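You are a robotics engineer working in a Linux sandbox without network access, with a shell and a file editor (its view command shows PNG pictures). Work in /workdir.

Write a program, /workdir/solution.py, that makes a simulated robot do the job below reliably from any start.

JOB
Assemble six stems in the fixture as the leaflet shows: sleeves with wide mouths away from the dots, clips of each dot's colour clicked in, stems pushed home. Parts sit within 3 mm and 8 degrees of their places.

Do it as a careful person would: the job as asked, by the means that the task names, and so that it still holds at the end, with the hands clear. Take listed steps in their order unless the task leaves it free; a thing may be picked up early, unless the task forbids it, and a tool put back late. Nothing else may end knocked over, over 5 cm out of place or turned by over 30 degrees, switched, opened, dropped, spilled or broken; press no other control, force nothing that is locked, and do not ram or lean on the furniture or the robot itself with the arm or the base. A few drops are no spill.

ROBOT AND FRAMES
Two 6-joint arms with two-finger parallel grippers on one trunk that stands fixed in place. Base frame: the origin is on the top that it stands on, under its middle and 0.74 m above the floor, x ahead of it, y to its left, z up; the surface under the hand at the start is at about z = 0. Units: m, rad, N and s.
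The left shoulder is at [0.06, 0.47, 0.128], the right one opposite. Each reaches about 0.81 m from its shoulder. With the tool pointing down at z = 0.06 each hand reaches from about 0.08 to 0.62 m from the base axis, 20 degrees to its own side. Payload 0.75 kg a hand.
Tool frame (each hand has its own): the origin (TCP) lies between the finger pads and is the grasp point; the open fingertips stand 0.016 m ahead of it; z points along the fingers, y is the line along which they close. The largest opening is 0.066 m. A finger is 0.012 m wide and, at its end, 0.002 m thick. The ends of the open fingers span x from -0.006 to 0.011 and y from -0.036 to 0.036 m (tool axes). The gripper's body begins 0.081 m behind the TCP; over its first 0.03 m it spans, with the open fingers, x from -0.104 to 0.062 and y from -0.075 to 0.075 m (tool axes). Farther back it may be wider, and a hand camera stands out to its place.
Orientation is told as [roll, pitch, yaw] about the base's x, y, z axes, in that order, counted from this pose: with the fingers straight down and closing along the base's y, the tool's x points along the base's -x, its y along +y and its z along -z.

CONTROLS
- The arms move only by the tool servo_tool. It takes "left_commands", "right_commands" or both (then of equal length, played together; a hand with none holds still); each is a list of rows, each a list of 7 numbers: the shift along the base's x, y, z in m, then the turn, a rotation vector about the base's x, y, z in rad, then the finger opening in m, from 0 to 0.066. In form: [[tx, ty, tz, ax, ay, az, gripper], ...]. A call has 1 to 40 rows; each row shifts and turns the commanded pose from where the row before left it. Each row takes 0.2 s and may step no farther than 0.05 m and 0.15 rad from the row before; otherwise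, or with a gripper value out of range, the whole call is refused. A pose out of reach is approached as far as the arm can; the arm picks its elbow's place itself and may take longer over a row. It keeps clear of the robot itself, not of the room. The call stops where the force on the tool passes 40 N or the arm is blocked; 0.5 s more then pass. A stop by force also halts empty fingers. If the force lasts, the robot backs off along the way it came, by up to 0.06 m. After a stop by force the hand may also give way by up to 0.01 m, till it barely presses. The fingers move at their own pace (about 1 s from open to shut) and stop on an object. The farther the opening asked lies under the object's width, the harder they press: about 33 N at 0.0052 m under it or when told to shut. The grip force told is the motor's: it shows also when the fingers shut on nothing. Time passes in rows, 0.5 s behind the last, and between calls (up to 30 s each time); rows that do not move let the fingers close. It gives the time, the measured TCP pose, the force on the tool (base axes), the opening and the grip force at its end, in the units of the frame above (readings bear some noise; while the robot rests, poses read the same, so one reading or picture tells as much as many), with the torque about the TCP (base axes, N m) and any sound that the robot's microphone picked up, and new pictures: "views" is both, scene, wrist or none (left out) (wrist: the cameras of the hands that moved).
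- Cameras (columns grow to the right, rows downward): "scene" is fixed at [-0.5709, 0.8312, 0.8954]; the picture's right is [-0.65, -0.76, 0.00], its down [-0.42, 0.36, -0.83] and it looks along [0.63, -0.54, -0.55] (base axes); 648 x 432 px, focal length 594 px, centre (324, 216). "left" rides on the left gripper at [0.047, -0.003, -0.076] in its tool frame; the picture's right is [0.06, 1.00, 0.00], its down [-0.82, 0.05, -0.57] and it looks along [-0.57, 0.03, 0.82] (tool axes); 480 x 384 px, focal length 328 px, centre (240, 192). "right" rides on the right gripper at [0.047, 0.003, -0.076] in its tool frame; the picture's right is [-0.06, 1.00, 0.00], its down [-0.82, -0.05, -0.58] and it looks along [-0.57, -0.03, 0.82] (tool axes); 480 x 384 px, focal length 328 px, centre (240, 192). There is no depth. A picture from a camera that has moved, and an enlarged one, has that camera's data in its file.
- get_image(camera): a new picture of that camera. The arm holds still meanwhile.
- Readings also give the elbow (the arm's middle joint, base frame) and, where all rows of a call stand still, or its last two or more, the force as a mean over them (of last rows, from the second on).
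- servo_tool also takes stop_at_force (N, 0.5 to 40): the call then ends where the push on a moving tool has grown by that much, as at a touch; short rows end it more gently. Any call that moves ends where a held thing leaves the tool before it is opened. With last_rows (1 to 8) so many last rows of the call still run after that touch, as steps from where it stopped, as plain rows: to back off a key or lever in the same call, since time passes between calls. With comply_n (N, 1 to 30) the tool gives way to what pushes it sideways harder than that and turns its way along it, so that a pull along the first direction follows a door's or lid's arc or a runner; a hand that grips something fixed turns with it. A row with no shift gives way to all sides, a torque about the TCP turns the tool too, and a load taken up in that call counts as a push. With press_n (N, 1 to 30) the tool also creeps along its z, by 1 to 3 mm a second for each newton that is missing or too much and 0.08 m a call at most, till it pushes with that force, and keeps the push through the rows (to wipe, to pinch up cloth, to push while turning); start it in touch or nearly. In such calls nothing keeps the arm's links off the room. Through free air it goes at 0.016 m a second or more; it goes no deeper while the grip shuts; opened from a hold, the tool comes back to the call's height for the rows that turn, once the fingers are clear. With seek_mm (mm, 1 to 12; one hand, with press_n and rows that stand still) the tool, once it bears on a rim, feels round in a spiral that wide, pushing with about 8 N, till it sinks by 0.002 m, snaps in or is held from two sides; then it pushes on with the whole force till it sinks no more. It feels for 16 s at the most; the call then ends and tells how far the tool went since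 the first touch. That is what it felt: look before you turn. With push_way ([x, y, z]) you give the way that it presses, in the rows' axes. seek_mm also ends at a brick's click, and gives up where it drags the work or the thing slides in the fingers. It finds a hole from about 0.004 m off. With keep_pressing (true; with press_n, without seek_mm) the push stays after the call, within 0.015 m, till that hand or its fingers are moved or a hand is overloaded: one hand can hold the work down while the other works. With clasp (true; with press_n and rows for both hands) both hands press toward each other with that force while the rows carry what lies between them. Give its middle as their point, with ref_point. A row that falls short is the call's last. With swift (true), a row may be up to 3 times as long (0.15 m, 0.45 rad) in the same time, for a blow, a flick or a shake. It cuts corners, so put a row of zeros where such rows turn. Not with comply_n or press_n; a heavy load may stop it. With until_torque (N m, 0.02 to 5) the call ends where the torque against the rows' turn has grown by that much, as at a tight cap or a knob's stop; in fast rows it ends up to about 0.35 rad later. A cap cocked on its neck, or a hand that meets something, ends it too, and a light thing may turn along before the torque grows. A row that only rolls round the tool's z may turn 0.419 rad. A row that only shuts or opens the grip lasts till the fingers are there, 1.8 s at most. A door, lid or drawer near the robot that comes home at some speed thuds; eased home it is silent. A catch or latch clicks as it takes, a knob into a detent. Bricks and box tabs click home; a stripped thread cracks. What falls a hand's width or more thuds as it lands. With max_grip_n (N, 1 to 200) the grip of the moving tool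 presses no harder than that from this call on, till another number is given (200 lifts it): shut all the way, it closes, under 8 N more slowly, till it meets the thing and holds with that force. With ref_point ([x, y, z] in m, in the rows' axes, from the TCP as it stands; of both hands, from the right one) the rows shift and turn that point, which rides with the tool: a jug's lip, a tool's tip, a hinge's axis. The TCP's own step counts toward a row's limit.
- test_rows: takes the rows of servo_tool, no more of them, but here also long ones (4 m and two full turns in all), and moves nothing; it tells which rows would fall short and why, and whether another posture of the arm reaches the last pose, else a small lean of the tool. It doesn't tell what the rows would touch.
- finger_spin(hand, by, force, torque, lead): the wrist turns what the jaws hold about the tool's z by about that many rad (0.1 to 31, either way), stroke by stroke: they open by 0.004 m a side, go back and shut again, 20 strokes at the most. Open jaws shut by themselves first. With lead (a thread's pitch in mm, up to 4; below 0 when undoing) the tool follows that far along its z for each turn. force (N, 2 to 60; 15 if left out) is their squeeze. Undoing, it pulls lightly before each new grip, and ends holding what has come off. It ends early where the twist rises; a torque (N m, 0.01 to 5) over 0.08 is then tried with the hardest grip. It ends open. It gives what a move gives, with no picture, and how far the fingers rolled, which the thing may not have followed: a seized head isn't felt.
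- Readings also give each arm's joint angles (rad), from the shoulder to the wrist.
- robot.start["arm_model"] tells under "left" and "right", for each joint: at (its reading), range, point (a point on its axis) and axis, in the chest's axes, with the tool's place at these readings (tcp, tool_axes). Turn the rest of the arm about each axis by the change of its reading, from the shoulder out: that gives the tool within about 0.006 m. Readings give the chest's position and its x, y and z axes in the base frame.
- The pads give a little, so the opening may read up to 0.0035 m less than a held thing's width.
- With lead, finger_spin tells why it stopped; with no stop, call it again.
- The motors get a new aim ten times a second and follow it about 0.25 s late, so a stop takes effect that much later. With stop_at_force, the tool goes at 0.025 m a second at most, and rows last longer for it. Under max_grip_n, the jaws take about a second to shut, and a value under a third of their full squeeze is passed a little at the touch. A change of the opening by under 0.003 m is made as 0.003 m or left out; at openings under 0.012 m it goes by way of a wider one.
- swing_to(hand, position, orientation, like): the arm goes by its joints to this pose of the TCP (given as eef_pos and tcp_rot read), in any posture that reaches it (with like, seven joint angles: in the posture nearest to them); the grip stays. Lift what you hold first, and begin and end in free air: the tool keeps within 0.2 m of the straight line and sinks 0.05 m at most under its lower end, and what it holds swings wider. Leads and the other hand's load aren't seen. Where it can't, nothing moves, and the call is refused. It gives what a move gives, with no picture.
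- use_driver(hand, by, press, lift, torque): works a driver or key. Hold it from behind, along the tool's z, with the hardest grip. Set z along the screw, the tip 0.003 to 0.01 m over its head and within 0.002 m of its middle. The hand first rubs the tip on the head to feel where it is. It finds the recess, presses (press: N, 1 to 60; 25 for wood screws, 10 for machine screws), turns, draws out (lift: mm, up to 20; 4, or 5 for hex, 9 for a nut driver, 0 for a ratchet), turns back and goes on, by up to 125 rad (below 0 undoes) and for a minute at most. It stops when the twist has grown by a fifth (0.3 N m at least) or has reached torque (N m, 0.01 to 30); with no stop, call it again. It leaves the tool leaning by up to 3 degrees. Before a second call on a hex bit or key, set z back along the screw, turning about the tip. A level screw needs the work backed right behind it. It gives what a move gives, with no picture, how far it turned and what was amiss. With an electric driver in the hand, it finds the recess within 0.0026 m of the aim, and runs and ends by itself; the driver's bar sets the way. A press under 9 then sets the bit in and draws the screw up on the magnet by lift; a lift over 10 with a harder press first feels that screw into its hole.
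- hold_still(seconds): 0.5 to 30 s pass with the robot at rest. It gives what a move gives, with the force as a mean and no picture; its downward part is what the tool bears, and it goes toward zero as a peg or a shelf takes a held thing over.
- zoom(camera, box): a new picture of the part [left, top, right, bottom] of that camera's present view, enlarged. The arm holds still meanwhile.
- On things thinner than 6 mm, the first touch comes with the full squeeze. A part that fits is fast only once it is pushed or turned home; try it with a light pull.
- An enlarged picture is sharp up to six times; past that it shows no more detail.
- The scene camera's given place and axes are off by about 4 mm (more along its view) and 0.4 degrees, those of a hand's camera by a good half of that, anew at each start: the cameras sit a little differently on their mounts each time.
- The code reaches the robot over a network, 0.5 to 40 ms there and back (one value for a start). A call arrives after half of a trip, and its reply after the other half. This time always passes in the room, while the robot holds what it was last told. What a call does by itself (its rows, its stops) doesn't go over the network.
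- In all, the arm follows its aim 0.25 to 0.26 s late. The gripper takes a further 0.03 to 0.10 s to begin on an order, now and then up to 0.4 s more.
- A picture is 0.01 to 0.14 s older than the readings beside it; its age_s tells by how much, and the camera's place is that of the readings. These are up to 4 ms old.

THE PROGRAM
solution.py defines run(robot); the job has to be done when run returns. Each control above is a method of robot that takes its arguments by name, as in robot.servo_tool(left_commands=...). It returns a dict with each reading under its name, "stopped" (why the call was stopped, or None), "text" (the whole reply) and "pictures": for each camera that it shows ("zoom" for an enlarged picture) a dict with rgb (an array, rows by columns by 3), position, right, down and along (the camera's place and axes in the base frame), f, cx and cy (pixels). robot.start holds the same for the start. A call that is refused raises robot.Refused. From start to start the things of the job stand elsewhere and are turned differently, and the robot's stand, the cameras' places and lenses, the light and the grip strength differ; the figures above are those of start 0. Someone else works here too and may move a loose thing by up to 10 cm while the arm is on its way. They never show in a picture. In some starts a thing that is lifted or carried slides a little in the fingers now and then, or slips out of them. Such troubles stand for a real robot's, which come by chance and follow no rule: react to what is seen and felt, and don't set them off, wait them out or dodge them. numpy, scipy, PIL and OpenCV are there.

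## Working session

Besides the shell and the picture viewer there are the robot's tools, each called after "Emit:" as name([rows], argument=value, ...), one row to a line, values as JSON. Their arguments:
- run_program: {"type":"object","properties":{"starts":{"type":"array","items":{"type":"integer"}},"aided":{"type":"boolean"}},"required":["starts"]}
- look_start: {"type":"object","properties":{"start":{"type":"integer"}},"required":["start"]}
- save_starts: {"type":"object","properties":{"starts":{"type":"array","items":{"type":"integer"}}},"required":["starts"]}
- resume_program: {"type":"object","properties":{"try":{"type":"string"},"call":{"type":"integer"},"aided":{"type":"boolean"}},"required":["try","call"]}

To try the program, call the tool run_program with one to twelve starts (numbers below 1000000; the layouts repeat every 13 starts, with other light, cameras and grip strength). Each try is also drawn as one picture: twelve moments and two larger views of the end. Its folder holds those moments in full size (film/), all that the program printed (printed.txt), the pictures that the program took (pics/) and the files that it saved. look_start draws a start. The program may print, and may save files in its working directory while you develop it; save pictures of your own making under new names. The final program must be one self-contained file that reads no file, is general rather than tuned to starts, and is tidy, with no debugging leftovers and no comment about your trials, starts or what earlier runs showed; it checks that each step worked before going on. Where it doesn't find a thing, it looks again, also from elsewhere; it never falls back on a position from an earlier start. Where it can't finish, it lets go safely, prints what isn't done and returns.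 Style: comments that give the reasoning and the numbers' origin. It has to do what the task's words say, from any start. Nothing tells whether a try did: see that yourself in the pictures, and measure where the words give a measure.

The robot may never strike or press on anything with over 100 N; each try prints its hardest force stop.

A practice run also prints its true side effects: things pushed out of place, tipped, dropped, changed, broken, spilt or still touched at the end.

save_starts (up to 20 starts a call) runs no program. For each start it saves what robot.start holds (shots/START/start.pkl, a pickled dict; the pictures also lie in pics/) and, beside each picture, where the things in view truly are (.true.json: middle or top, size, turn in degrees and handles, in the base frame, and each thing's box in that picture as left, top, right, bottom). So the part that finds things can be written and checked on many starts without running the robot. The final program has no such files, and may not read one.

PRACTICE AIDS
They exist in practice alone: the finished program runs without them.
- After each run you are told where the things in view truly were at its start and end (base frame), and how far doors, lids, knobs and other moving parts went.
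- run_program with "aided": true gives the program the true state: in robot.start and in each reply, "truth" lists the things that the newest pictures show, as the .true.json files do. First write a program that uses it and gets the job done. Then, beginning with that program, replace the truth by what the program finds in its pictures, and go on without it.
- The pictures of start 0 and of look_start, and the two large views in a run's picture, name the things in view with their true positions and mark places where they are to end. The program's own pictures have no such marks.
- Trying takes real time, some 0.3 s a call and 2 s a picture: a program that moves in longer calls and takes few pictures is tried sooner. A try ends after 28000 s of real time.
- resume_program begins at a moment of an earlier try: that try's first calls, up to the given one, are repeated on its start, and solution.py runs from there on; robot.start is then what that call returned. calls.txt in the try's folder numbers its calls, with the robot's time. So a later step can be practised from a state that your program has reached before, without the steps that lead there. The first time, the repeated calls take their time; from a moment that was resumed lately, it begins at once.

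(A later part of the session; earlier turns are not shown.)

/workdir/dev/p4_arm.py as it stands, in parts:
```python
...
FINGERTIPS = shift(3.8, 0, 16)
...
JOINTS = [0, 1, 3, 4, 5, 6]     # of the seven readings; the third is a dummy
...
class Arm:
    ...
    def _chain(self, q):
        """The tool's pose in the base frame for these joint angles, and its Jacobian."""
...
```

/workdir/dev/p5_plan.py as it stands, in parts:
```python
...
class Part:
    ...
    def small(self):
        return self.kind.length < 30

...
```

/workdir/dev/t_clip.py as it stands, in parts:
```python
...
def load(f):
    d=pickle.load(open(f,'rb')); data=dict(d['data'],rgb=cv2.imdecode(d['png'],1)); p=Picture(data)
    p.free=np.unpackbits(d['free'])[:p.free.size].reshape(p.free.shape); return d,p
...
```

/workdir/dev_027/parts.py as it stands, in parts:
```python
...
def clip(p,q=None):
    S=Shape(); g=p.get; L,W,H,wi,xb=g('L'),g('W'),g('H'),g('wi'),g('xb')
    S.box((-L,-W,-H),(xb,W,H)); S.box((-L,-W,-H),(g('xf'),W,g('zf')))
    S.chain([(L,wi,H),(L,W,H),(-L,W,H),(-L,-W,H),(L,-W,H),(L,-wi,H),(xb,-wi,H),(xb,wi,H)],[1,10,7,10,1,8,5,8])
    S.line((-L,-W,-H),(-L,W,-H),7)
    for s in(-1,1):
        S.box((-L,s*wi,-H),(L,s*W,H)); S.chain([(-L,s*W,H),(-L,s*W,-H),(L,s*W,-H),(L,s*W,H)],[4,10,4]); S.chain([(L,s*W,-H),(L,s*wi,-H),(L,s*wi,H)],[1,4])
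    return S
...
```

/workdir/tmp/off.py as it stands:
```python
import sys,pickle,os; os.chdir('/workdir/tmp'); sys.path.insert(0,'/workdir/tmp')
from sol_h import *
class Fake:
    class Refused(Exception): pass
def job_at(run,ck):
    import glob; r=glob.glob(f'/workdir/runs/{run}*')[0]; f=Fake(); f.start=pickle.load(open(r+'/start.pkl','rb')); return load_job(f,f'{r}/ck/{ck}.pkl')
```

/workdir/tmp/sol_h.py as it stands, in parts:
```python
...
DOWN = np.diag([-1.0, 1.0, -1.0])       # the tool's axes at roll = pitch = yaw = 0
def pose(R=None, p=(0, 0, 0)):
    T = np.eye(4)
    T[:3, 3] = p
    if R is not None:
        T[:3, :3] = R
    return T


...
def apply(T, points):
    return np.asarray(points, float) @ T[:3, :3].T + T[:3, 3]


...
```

```bash
cd /workdir; cat > tmp/jq.py <<'E'
import sys,pickle,glob,numpy as np
np.set_printoptions(suppress=True,precision=1,linewidth=200)
sys.path.insert(0,'/workdir/tmp')
from off import *
run=glob.glob(f'/workdir/runs/{sys.argv[1]}*')[0]; a,b=int(sys.argv[2]),int(sys.argv[3])
fk=Fake(); fk.start=pickle.load(open(run+'/start.pkl','rb')); arms={s:Arm(fk,s) for s in('left','right')}
f=open(run+'/raw.pkl','rb'); last={}
while True:
    try: n,k,r=pickle.load(f)
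    except EOFError: break
    s='left' if 'left_commands' in k else 'right'; q=np.array(r[s+'_joint angles'])[JOINTS]; rows=np.array(k[s+'_commands'])
    if a<=n<=b and s in last:
        J=arms[s]._chain(last[s])[1]; d=rows[:,:6].sum(0)*[1e3,1e3,1e3,1,1,1]
        print(n,len(rows),'cmd',d[:3],'dq cmd',(np.linalg.solve(J,d)*1e3).round().astype(int),'got',((q-last[s])*1e3).round().astype(int),'pos',np.array(r[s+'_eef_pos'])*1e3,'F',r[s+'_force'])
    last[s]=q
E
python3 tmp/jq.py 035_start1 233 254; echo; python3 tmp/jq.py 035_start1 414 432
```

```text
233 3 cmd [ -4.84  37.07 -17.1 ] dq cmd [  38  110 -146   23   -1   51] got [  38  114 -155   10    9   47] pos [341.   -5.   78.5] F [-7.5, -11.8, -2.2]
234 3 cmd [ -0.02   0.64 -13.75] dq cmd [ -2  11  25   6 -32 -13] got [  0  15   3   7 -28  -3] pos [342.2  -0.5  68.6] F [-0.4, -2.2, 1.0]
235 2 cmd [-0.29 -3.29  0.1 ] dq cmd [ 0  0  1 -7 14  1] got [ 0  2  9 -2  2 -6] pos [341.2  -3.   65.5] F [0.6, 0.8, 1.6]
236 3 cmd [ 1.4   1.55 -5.29] dq cmd [  0   2  14  -2 -26  15] got [  0   0   7   0 -16   6] pos [342.4  -1.2  63.8] F [1.9, 1.7, 1.8]
237 4 cmd [-0.49  7.84  0.92] dq cmd [  6  30 -61   6  24   5] got [  0  33 -58   0  33   8] pos [343.4   1.7  61.6] F [-7.5, -15.4, -0.6]
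238 4 cmd [ 4.4  -3.3   5.23] dq cmd [ -19  -85  139   27 -116  -17] got [-10 -50 105  30 -94 -12] pos [343.6   1.   58.9] F [6.1, 10.5, 2.5]
239 4 cmd [-0.34  0.42 -6.23] dq cmd [  -8  -45  104   26 -103  -13] got [ -12  -54  112   30 -108  -12] pos [343.2   0.2  55.6] F [3.6, 6.9, 4.9]
240 4 cmd [ -3.11   1.26 -14.69] dq cmd [  6  34 -13  -1   6  -5] got [ 0  5 -9  1  9 -2] pos [343.4   0.4  54.9] F [-3.3, -4.7, 11.3]
242 4 cmd [ 8.02 -1.21 76.17] dq cmd [ -15  -62 -142    3  179    5] got [  -9    3 -206   -1  193   -2] pos [350.    2.2 114.5] F [-4.8, -7.8, -3.8]
243 3 cmd [ -7.13 -41.38 -16.97] dq cmd [  -8 -132  301  -59  -70  -26] got [ -4 -89 230 -56 -45 -15] pos [342.5 -35.4  94.7] F [8.0, 12.5, -0.4]
245 3 cmd [ -3.03  36.1  -24.13] dq cmd [  47  165 -215  -14   71   44] got [  35  143 -209  -12   73   28] pos [340.6  -5.6  79.7] F [-7.6, -12.4, -3.5]
246 3 cmd [  2.04   3.88 -11.27] dq cmd [  2  20   0  -3 -27   4] got [  2  37 -38  -4  -8   3] pos [345.    0.8  69.7] F [2.6, 2.6, 2.4]
247 2 cmd [-3.86 -4.2   0.08] dq cmd [ 0  0  2  6 26  0] got [ 0  2  7  0 24  0] pos [341.7  -4.7  67.1] F [-2.1, -5.0, -1.2]
248 2 cmd [ 1.05  3.12 -0.11] dq cmd [  0   0  -1   4 -15   0] got [  0   0   0   2 -16   2] pos [342.6  -2.   66.8] F [3.7, 5.8, 1.7]
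249 3 cmd [ -2.14  -3.39 -11.66] dq cmd [  0   1  38   1 -20  -1] got [ -2   0  35   2 -21   3] pos [341.7  -4.7  57.3] F [7.2, 10.4, 5.7]
250 4 cmd [ 1.41 10.36  6.14] dq cmd [  8  22 -65  -2  15   2] got [  7  19 -60   3  28   0] pos [341.    2.   62.7] F [-8.2, -16.7, -1.1]
251 4 cmd [ 3.23 -2.76  5.6 ] dq cmd [ -17  -92  152   27 -122   -7] got [ -12  -51  112   18 -104   -3] pos [343.4   1.1  57.3] F [7.7, 11.2, 1.3]
252 4 cmd [ 1.1  -0.07 -5.04] dq cmd [-11 -45  99  26 -97 -12] got [ -10  -54  108   31 -103  -12] pos [343.1   0.6  54.5] F [5.6, 8.9, 1.8]
253 3 cmd [-3.51  3.52 -0.88] dq cmd [ 9  5 -6 -2  0 -3] got [ 0 -1 -9  0 10 -7] pos [343.4   0.5  58.4] F [2.4, 0.3, 3.5]

414 3 cmd [  2.42  67.03 -18.12] dq cmd [  92  185 -264   -8   35  124] got [  84  241 -377  -18   98  143] pos [486.9 -10.2  79.2] F [-11.6, -9.9, -1.3]
415 3 cmd [-2.1   0.92  0.86] dq cmd [  1 -34  68  12 -52 -29] got [  0  -5  57  12 -52 -28] pos [485.5  -9.5  66.5] F [12.2, 11.9, 0.1]
416 3 cmd [ -0.98  -0.69 -20.27] dq cmd [  0  27  13   2 -16  -3] got [  0  -2  26  -1 -25  -3] pos [485.5 -10.6  58.6] F [3.0, 2.4, 0.7]
417 4 cmd [1.98 9.   7.71] dq cmd [ 10  27 -76  -9  30  27] got [  7  28 -80  -4  40  22] pos [486.9  -3.3  67.4] F [-11.9, -10.4, -2.2]
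418 5 cmd [ 3.4  -4.08  4.88] dq cmd [ -22  -67  130   59 -100  -62] got [ -9 -28  96  58 -87 -59] pos [485.9  -1.9  59.8] F [13.1, 12.4, -1.0]
419 5 cmd [-0.09  0.92 -5.76] dq cmd [-13 -25  84  65 -78 -63] got [-12 -29  86  69 -80 -66] pos [486.1  -0.6  56.2] F [12.6, 10.0, -0.6]
420 4 cmd [-0.17  0.52 -0.85] dq cmd [  0   7 -10   1   8   0] got [-3 -2 -6  2  7  0] pos [487.   -1.2  59.6] F [7.7, 7.0, -0.1]
422 4 cmd [  0.29 -23.8   52.69] dq cmd [ -37 -124   63   12   70  -26] got [-41 -89  13   9  87 -11] pos [490.9 -24.6 106.1] F [11.3, 10.7, -0.3]
423 3 cmd [ -5.57 -53.53  -2.74] dq cmd [ -36 -145  232  -99   -9  -17] got [ -40 -126  188  -98    9  -10] pos [486.1 -77.5 106.5] F [10.7, 8.1, -1.3]
425 4 cmd [ -2.45  71.98 -35.93] dq cmd [ 116  234 -304  -52   73  158] got [ 105  259 -400  -47  139  155] pos [480.4  -9.7  81.4] F [-11.9, -10.0, -1.9]
426 3 cmd [  7.16  -4.41 -17.51] dq cmd [-14  16  27   5 -37 -15] got [ -9  19   6  -2 -31  -7] pos [487.8 -11.3  68. ] F [1.5, 1.7, 2.3]
427 2 cmd [-3.13  0.65 -0.28] dq cmd [ 0  1  0 12 10 -3] got [ 0  3  5 11  3  0] pos [485.  -11.1  65.4] F [-3.9, -1.4, 0.7]
428 3 cmd [ 1.49  1.77 -6.43] dq cmd [  0   4  15   4 -28 -12] got [  0   9   2   3 -13  -5] pos [486.3  -9.7  60.3] F [-1.8, -1.8, 1.5]
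429 4 cmd [-2.44 10.38  4.72] dq cmd [ 19  20 -54 -16  15  25] got [  9  26 -53 -12  22   8] pos [486.5  -4.9  60.5] F [-8.7, -9.9, -0.1]
430 3 cmd [ 3.24 -3.57  5.33] dq cmd [ -21  -80  154   56 -114  -64] got [ -12  -50  123   49 -101  -52] pos [487.   -5.5  56.9] F [11.7, 9.9, 1.3]
431 4 cmd [ 0.52  0.67 -5.25] dq cmd [-14 -25  82  64 -75 -60] got [-16 -30  82  72 -70 -63] pos [487.7  -5.8  55.2] F [6.8, 4.5, 5.2]
432 4 cmd [-4.07  4.45 -1.08] dq cmd [ 9  4 -4  1  1  4] got [-2  0  0  1 -2 -1] pos [488.   -5.8  55.7] F [6.0, 2.2, 4.8]
```

```bash
cd /workdir; cat > tmp/tq.py <<'E'
import sys,pickle,glob,numpy as np
np.set_printoptions(suppress=True,precision=2,linewidth=200)
sys.path.insert(0,'/workdir/tmp')
from off import *
def data(run):
    fk=Fake(); fk.start=pickle.load(open(run+'/start.pkl','rb')); arms={s:Arm(fk,s) for s in('left','right')}
    f=open(run+'/raw.pkl','rb'); last={}; out=[]
    while True:
        try: n,k,r=pickle.load(f)
        except EOFError: break
        s='left' if 'left_commands' in k else 'right'; a=arms[s]; q=np.array(r[s+'_joint angles'])[JOINTS]; rows=np.array(k[s+'_commands'])
        T,J=a._chain(q)
        R = Rotation.from_euler("xyz", r[s + "_tcp_rot"]).as_matrix() @ DOWN; P=pose(R,np.array(r[s+'_eef_pos'])*1e3)
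        tau=J.T@np.r_[r[s+'_force'],np.array(r[s+'_torque'])*1e3]
        if s in last:
            q0,tau0,P0,g0=last[s]; qq=q0.copy()
            for row in rows: qq=qq+np.linalg.solve(a._chain(qq+0.5*np.linalg.solve(a._chain(qq)[1],row[:6]*[1e3,1e3,1e3,1,1,1]))[1],row[:6]*[1e3,1e3,1e3,1,1,1])
            out.append(dict(n=n,side=s,q=q,q0=q0,tau=tau,tau0=tau0,cmd=qq-q0,got=q-q0,z=P[2,3],z0=P0[2,3],rows=len(rows),J=J,g=rows[-1,6],g0=g0,odd=bool(r['stopped']) or any('reach' in x for x in r),clock=r['clock']))
        last[s]=(q,tau,P,rows[-1,6])
    return out
if __name__=='__main__':
    D={r[-10:]:data(r) for r in sorted(glob.glob('/workdir/runs/035_*'))}
    pickle.dump(D,open('/workdir/tmp/tq.pkl','wb'))
E
python3 tmp/tq.py; cat > tmp/tq2.py <<'E'
import pickle,numpy as np,cv2
D=pickle.load(open('/workdir/tmp/tq.pkl','rb'))
W=300; im=np.full((W*2,W*3,3),255,np.uint8)
d=[x for x in D['035_start1'] if x['side']=='right' and not x['odd'] and x['rows']<6 and x['z']>75 and x['z0']>75]+[x for x in D['035_start1'] if x['side']=='right' and not x['odd'] and x['rows']<6 and 45<x['z']<75 and x['g']>0.01]
for j in range(6):
    dt=np.array([x['tau'][j]-x['tau0'][j] for x in d]); dl=np.array([x['cmd'][j]-x['got'][j] for x in d]); small=np.array([np.abs(x['got']).max()<0.12 for x in d])
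    K=np.sum(dt[small]*dl[small])/np.sum(dl[small]**2); print(j,'K',round(K/1e3),'res mrad',np.std((dt/K-dl)[small]).round(4)*1e3,'sd',np.std(dl[small]).round(4)*1e3,small.sum())
    for a,b,s in zip(dl,dt/K,small): cv2.circle(im,(int(j%3*W+W/2+np.clip(a*3000,-148,148)),int(j//3*W+W/2-np.clip(b*3000,-148,148))),1,(0,0,0) if s else (0,0,255),-1)
im2=np.full((W*2,W*3,3),255,np.uint8)
d=[x for x in D['035_start1'] if x['side']=='right' and not x['odd'] and x['z']>70]
for j in range(6):
    sc=140/np.abs([x['tau'][j] for x in d]).max(); print(j,'max',140/sc)
    for x in d:
        c=(0,0,255) if x['got'][j]>0.01 else (255,0,0) if x['got'][j]<-0.01 else (0,160,0)
        lever=abs(x['J'][2,j if j in(1,2,4) else 1]) 
        cv2.circle(im2,(int(j%3*W+lever/2.2),int(j//3*W+W/2-x['tau'][j]*sc)),1,c,-1)
cv2.imwrite('/workdir/tmp/a.png',np.vstack([im,im2]))
E
python3 tmp/tq2.py
```

```text
0 K 18 res mrad 34.2 sd 3.1 91
1 K -93 res mrad 21.7 sd 15.6 91
2 K -171 res mrad 10.200000000000001 sd 12.3 91
3 K -12 res mrad 19.7 sd 3.1 91
4 K 50 res mrad 35.6 sd 5.8 91
5 K -7 res mrad 7.6 sd 5.0 91
0 max 1554.7346278725827
1 max 10675.45271440718
2 max 7530.022389185905
3 max 1120.2814317385214
4 max 3290.70641975515
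5 max 126.16086634634605
```

View /workdir/tmp/a.png

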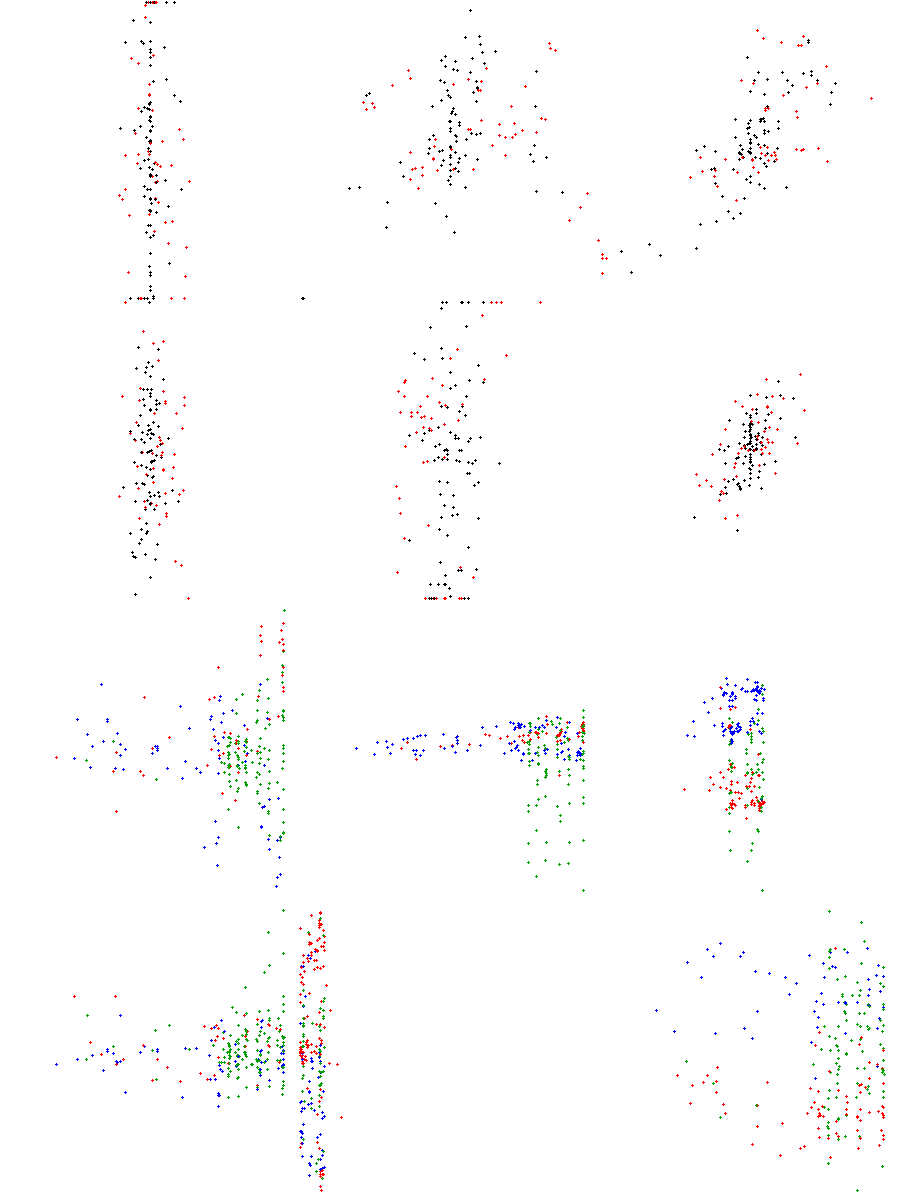

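```bash
cd /workdir; python3 - <<'E'
import pickle,numpy as np,sys
sys.path.insert(0,'/workdir/tmp')
from off import *
np.set_printoptions(suppress=True,precision=2,linewidth=200)
D=pickle.load(open('/workdir/tmp/tq.pkl','rb'))
for x in D['035_start1']:
    if 414<=x['n']<=432 or 222<=x['n']<=230:
        W=np.linalg.solve(x['J'].T,x['tau']); print(x['n'],'got',(x['got']*1e3).round().astype(int),'lag',((x['cmd']-x['got'])*1e3).round().astype(int),'F',W[:3],'T',W[3:]/1e3,'tau',x['tau']/1e3)
E
```

```text
223 got [  21  134  159  -19 -272   27] lag [ 12   6  16  -8 -18  18] F [-0.1 -2.3  2.3] T [0.03 0.03 0.02] tau [-0.41 -0.41 -0.6  -0.36 -0.   -0.02]
225 got [ 12  42  33 -19 -88  18] lag [ -9  -1  -4   8   9 -10] F [ 1.5 -1.5  2.9] T [0.05 0.09 0.03] tau [-0.21 -0.6  -1.22 -0.19 -0.23 -0.03]
226 got [-12  21   7  12 -26 -14] lag [-6 -1  2  1 -1 -6] F [1.4 0.8 3.4] T [-0.02  0.11 -0.02] tau [ 0.17 -0.66 -1.15  0.14 -0.14  0.02]
227 got [ -4  33  14   0 -45  -5] lag [ 5 -4  2 -1  0  3] F [0.6 0.7 2.9] T [-0.03  0.12 -0.05] tau [ 0.1  -0.48 -0.7   0.12  0.03  0.05]
228 got [0 4 0 0 0 0] lag [ 0 -4  0  0  0  0] F [0.2 1.2 4.2] T [ 0.01  0.07 -0.06] tau [ 0.17 -0.72 -0.82  0.22  0.08  0.06]
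229 got [  0 -63 -24   0  75   0] lag [  0  -6 -20   0   8   0] F [-0.4 -0.8 -3.2] T [ 0.03 -0.09  0.04] tau [-0.12  0.54  0.76 -0.13 -0.03 -0.04]
230 got [   0 -147 -145   -2  291    0] lag [  0 -11   1   2  11  -1] F [-0.3 -0.6 -3.8] T [ 0.04 -0.07  0.01] tau [-0.11  0.67  1.05 -0.08 -0.03 -0.01]
414 got [  84  241 -377  -18   98  143] lag [  2 -13  23   4 -17  -8] F [-11.6  -9.9  -1.3] T [ 0.08 -0.04  0.07] tau [ 1.17  1.47  3.21 -0.03  2.96 -0.08]
415 got [  0  -5  57  12 -52 -28] lag [  1 -27   7   1   2  -1] F [12.2 11.9  0.1] T [-0.09  0.02 -0.03] tau [-0.58 -1.04 -3.38  0.19 -3.21  0.04]
416 got [  0  -2  26  -1 -25  -3] lag [  0  31 -18   3  11   0] F [3.  2.4 0.7] T [-0.1   0.04 -0.01] tau [-0.37 -0.6  -0.95 -0.01 -0.69  0.03]
417 got [  7  28 -80  -4  40  22] lag [ 3  3 -2 -5 -7  6] F [-11.9 -10.4  -2.2] T [ 0.12 -0.03 -0.01] tau [ 1.1   2.24  3.71 -0.09  3.05 -0.  ]
418 got [ -9 -28  96  58 -87 -59] lag [-13 -30  18   5  -3  -5] F [13.1 12.4 -1. ] T [-0.02  0.06  0.03] tau [-0.82 -0.55 -3.33  0.21 -3.3   0.  ]
419 got [-12 -29  86  69 -80 -66] lag [ 0  8 -9 -1  7  0] F [12.6 10.  -0.6] T [-0.05  0.04 -0.03] tau [-1.69 -0.71 -3.24  0.07 -2.98  0.05]
420 got [-3 -2 -6  2  7  0] lag [ 3  9 -4 -1  1  0] F [ 7.7  7.  -0.1] T [-0.1   0.06  0.08] tau [-0.54 -0.54 -2.1   0.13 -1.81 -0.04]
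422 got [-41 -89  13   9  87 -11] lag [  3 -21  19   0  -2  -6] F [11.3 10.7 -0.3] T [-0.07 -0.05 -0.12] tau [-0.54 -0.15 -2.87  0.25 -2.93  0.08]
423 got [ -40 -126  188  -98    9  -10] lag [ 3  1  7 -6 -7  3] F [10.7  8.1 -1.3] T [ 0.05  0.04 -0.11] tau [-0.85  0.47 -2.53  0.18 -2.57  0.12]
425 got [ 105  259 -400  -47  139  155] lag [  1  46 -56  -4  17  17] F [-11.9 -10.   -1.9] T [ 0.08 -0.06  0.05] tau [ 1.32  1.81  3.4  -0.02  3.03 -0.07]
426 got [ -9  19   6  -2 -31  -7] lag [-4  0 16  7 -4 -7] F [1.5 1.7 2.3] T [-0.12  0.04 -0.06] tau [-0.02 -1.46 -1.12  0.14 -0.45  0.07]
427 got [ 0  3  5 11  3  0] lag [ 0 -2 -5  1  7 -3] F [-3.9 -1.4  0.7] T [-0.02 -0.07 -0.05] tau [ 1.14 -0.23  0.46  0.25  0.69  0.02]
428 got [  0   9   2   3 -13  -5] lag [  0  -4  12   1 -15  -7] F [-1.8 -1.8  1.5] T [-0.11  0.07  0.  ] tau [ 0.06 -0.64  0.1   0.02  0.54  0.03]
429 got [  9  26 -53 -12  22   8] lag [10 -3 -7 -5 -4 17] F [-8.7 -9.9 -0.1] T [0.06 0.01 0.1 ] tau [-0.07  0.92  2.46 -0.27  2.52 -0.09]
430 got [ -12  -50  123   49 -101  -52] lag [ -9 -18   8  10   0 -14] F [11.7  9.9  1.3] T [-0.03  0.03  0.05] tau [-1.16 -1.87 -3.56  0.15 -2.96 -0.03]
431 got [-16 -30  82  72 -70 -63] lag [ 2  9 -7 -5  0  0] F [6.8 4.5 5.2] T [-0.35  0.11 -0.15] tau [-1.39 -3.54 -3.28  0.19 -1.62  0.2 ]
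432 got [-2  0  0  1 -2 -1] lag [11  4 -5  0  3  5] F [6.  2.2 4.8] T [-0.28  0.08 -0.14] tau [-1.98 -3.2  -2.76 -0.04 -1.31  0.17]
```

```bash
cd /workdir; cat > tmp/tq3.py <<'E'
import pickle,numpy as np,sys,cv2
sys.path.insert(0,'/workdir/tmp')
from off import *
np.set_printoptions(suppress=True,precision=2,linewidth=200)
D=pickle.load(open('/workdir/tmp/tq.pkl','rb'))
fk=Fake(); fk.start=pickle.load(open('/workdir/runs/035_start1/start.pkl','rb')); arms={s:Arm(fk,s) for s in('left','right')}
def wc(side,q,tau):
    a=arms[side]; T,J=a._chain(q); W=np.linalg.solve(J.T,tau); r=apply(T@FINGERTIPS,a.wrist)-T[:3,3]
    return J.T@np.r_[W[:3],W[3:]+np.cross(r,W[:3])]
W=300; im=np.full((W*4,W*3,3),255,np.uint8)
for name in D:
  for x in D[name]: x['w']=wc(x['side'],x['q'],x['tau']); x['w0']=wc(x['side'],x['q0'],x['tau0'])
  d=[x for x in D[name] if x['side']=='right' and not x['odd'] and np.abs(x['got']).max()<0.12]
  out=[]
  for j in range(6):
    dt=np.array([x['w'][j]-x['w0'][j] for x in d]); dl=np.array([x['cmd'][j]-x['got'][j] for x in d])
    c=np.sum(dt*dl)/np.sum(dt**2); out.append(f'K{-1/c/1e3:.0f} res {np.std(dt*c-dl)*1e3:.1f}/{np.std(dl)*1e3:.1f}')
    if name=='035_start1':
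      for a,b in zip(dl,dt*c): cv2.circle(im,(int(j%3*W+W/2+np.clip(a*3000,-148,148)),int(j//3*W+W/2-np.clip(b*3000,-148,148))),1,(0,0,0),-1)
  print(name,len(d),out)
d=[x for x in D['035_start1'] if x['side']=='right' and not x['odd'] and x['z']>70 and not(x['g']==0 and x['z']<90)]
for j in range(6):
    sc=140/np.abs([x['w'][j] for x in d]).max(); print(j,'max',140/sc)
    for x in d:
        c=(0,0,255) if x['got'][j]>0.01 else (255,0,0) if x['got'][j]<-0.01 else (0,160,0)
        cv2.circle(im,(int(j%3*W+abs(x['J'][2,1])/2.3),int(2*W+j//3*W+W/2-x['w'][j]*sc)),1,c,-1)
cv2.imwrite('/workdir/tmp/a.png',im); pickle.dump(D,open('/workdir/tmp/tq.pkl','wb'))
E
python3 tmp/tq3.py
```

```text
035_start0 341 ['K205 res 3.6/4.1', 'K194 res 7.6/15.2', 'K147 res 8.0/13.0', 'K129 res 4.7/4.8', 'K61 res 6.8/7.1', 'K22 res 5.7/7.0']
035_start1 357 ['K255 res 3.4/3.8', 'K174 res 7.2/14.5', 'K145 res 8.4/12.3', 'K88 res 4.2/4.3', 'K63 res 5.9/6.3', 'K26 res 5.1/5.9']
035_start3 168 ['K251 res 4.4/4.6', 'K149 res 7.1/14.2', 'K153 res 8.5/11.7', 'K54 res 4.2/4.4', 'K71 res 6.1/6.4', 'K33 res 5.6/6.4']
035_start8 278 ['K243 res 3.5/3.8', 'K185 res 7.2/14.4', 'K148 res 7.1/11.5', 'K106 res 3.9/3.9', 'K61 res 5.3/5.7', 'K23 res 5.4/6.5']
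0 max 714.0830114364121
1 max 2831.9932892487022
2 max 1390.651230998643
3 max 153.72781577571698
4 max 151.57733640371055
5 max 124.42496150846283
```

View /workdir/tmp/a.png

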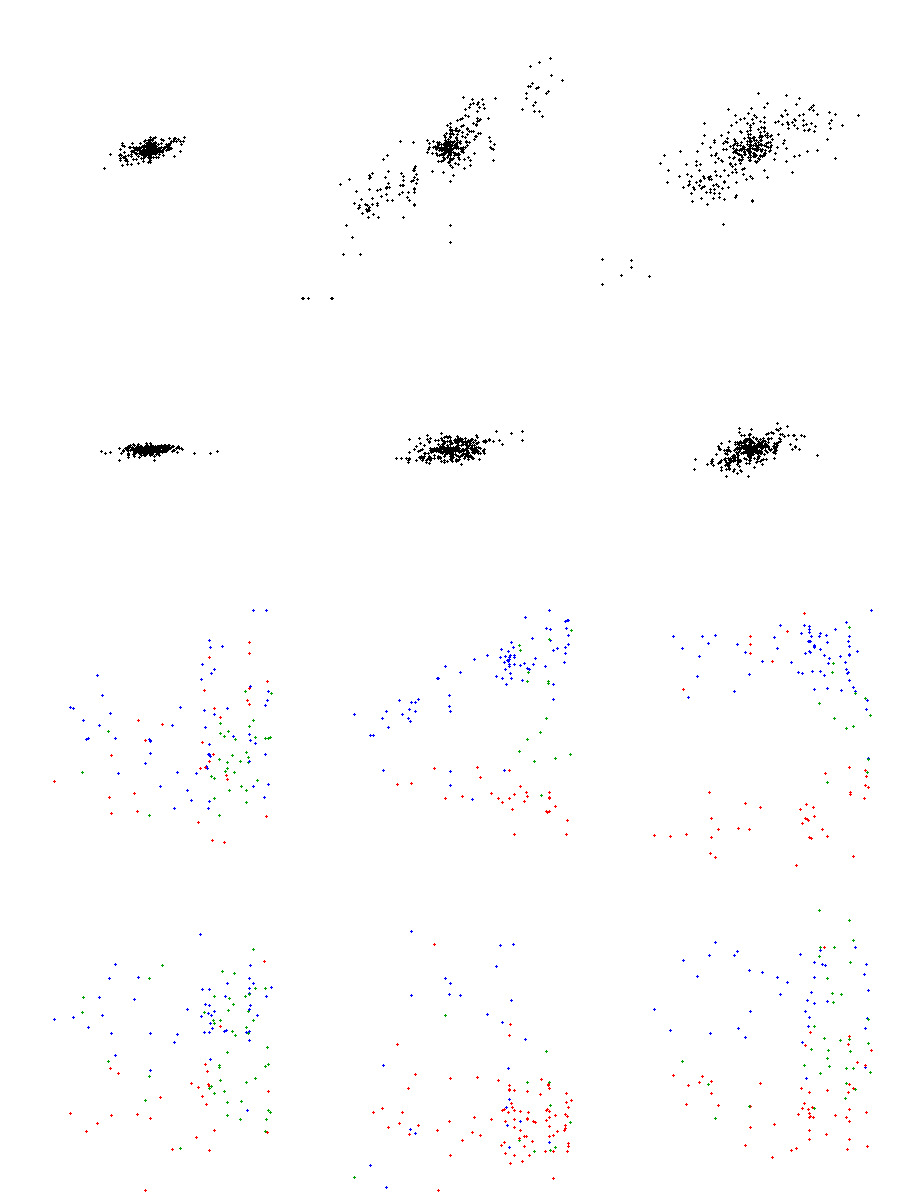

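```bash
cd /workdir; for r in 035_start1 035_start8 035_start0; do echo == $r; grep -B3 "MISHAP" runs/$r/log.txt | grep -v "match\|  [rl] \|^--\|known" | grep -B2 "not home\|not sit\|can't reach\|clicked\|turned" | grep -v "^--\|located (0.0\|located (-0.0" | cut -c1-175; done; grep -h PREPARED runs/035_start0/log.txt | cut -c90-900
```

```text
== 035_start1
[180 312s]   TRUE [('stem', [246, -31, 40], -90.0, 0), ('sleeve', [245, 1, 43], -90.0, 0), ('clip', [245, -2, 55], -90.0, 0)]
[180 312s]   located (-118.8,-32.7,40.4|-12.9,0.2,-89.5) score 0.63 hand (-112.8,74.6,87.5|-0.3,-20.1,-90.0)
[180 312s] MISHAP the stem is not home
[495 723s]   go (123.0,-218.4,90.0|-0.1,30.6,-88.5) off [ 3.4 -0.9  2.5]
[496 725s]   go (118.6,-68.2,89.0|-0.0,24.1,-90.0) off [-1.2  1.2 -3.3]
[497 725s] MISHAP the sleeve has turned in the fingers
[812 1086s]   TRUE [('stem', [342, -31, 40], -90.0, 0), ('sleeve', [342, 1, 43], -90.0, 0), ('clip', [342, -2, 55], -91.0, 0)]
[812 1086s]   located (-23.5,-32.5,40.5|-12.7,0.0,-90.2) score 0.69 hand (-16.8,74.7,87.5|-0.5,-19.7,-90.2)
[812 1086s] MISHAP the stem is not home
== 035_start8
[247 429s]   located (25.5,0.5,42.9|9.7,-0.7,-90.1) score 0.70 hand (31.1,-23.3,91.7|1.3,-8.6,90.1)
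[247 429s] MISHAP the sleeve does not sit in its cradle
[551 848s]   held (3.1,-0.0,2.4|0.0,-16.3,-0.0) -> (2.9,-0.4,-1.1|0.2,-0.7,-0.1)
[551 848s]   located (119.6,-0.3,42.6|0.5,-0.4,-90.2) score 0.67 hand (120.1,0.1,63.4|0.4,15.6,-90.1)
[551 848s] MISHAP the right arm can't reach
[555 851s]   located (119.6,-0.1,42.7|0.9,-0.4,-90.1) score 0.60 hand (116.5,-51.4,93.0|0.6,0.8,-89.9)
[555 851s] MISHAP the right arm can't reach
== 035_start0
[351 536s] MISHAP the sleeve is caught on the posts
[368 554s]   located (70.9,3.6,45.7|1.3,-0.4,-89.4) score 0.70 hand (74.7,4.1,103.3|-1.0,21.8,-89.4)
[368 554s] MISHAP the sleeve does not sit in its cradle
[473 710s] MISHAP the sleeve is caught on the posts
[523 761s]   located (-71.5,-1.4,58.9|3.4,3.9,-92.5) score 0.81 hand (-69.8,1.1,88.6|-0.7,0.2,89.3)
[523 761s] MISHAP the clip has not clicked in
[889 1166s]   located (70.4,-2.8,44.6|-2.0,-1.0,-89.9) score 0.60 hand (76.3,74.3,89.7|0.2,-19.9,-90.5)
[889 1166s] MISHAP the sleeve does not sit in its cradle
[953 1261s]   TRUE [('sleeve', [437, 1, 43], -90.0, 0), ('stem', [439, -31, 40], -90.0, 0)]
[953 1261s]   located (73.4,-33.4,40.4|8.1,0.2,-90.3) score 0.69 hand (74.6,75.5,90.2|-0.0,-19.7,-90.4)
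[953 1261s] MISHAP the stem is not home
[('sl', 52, -188, 12, 0.57), ('sl', 174, -180, 13, 0.51), ('bl', -115, -278, 20, 0.72), ('sl', 72, -405, 12, 0.62), ('sl', 147, -309, 12, 0.62), ('sl', -40, -347, 12, 0.57), ('gr', -117, -317, 20, 0.7), ('gr', -119, -354, 20, 0.7), ('sl', -272, -276, 12, 0.62), ('sl', -212, -50, 12, 0.61), ('re', -110, -207, 20, 0.71), ('re', -108, -170, 20, 0.76), ('bl', -112, -245, 20, 0.72), ('st', -27, 296, 6, 0.73), ('st', 21, 274, 5, 0.72), ('st', 65, 308, 5, 0.74), ('st', 200, 336, 6, 0.77), ('st', -79, 393, 6, 0.7), ('st', -241, 242, 6, 0.56)]
```

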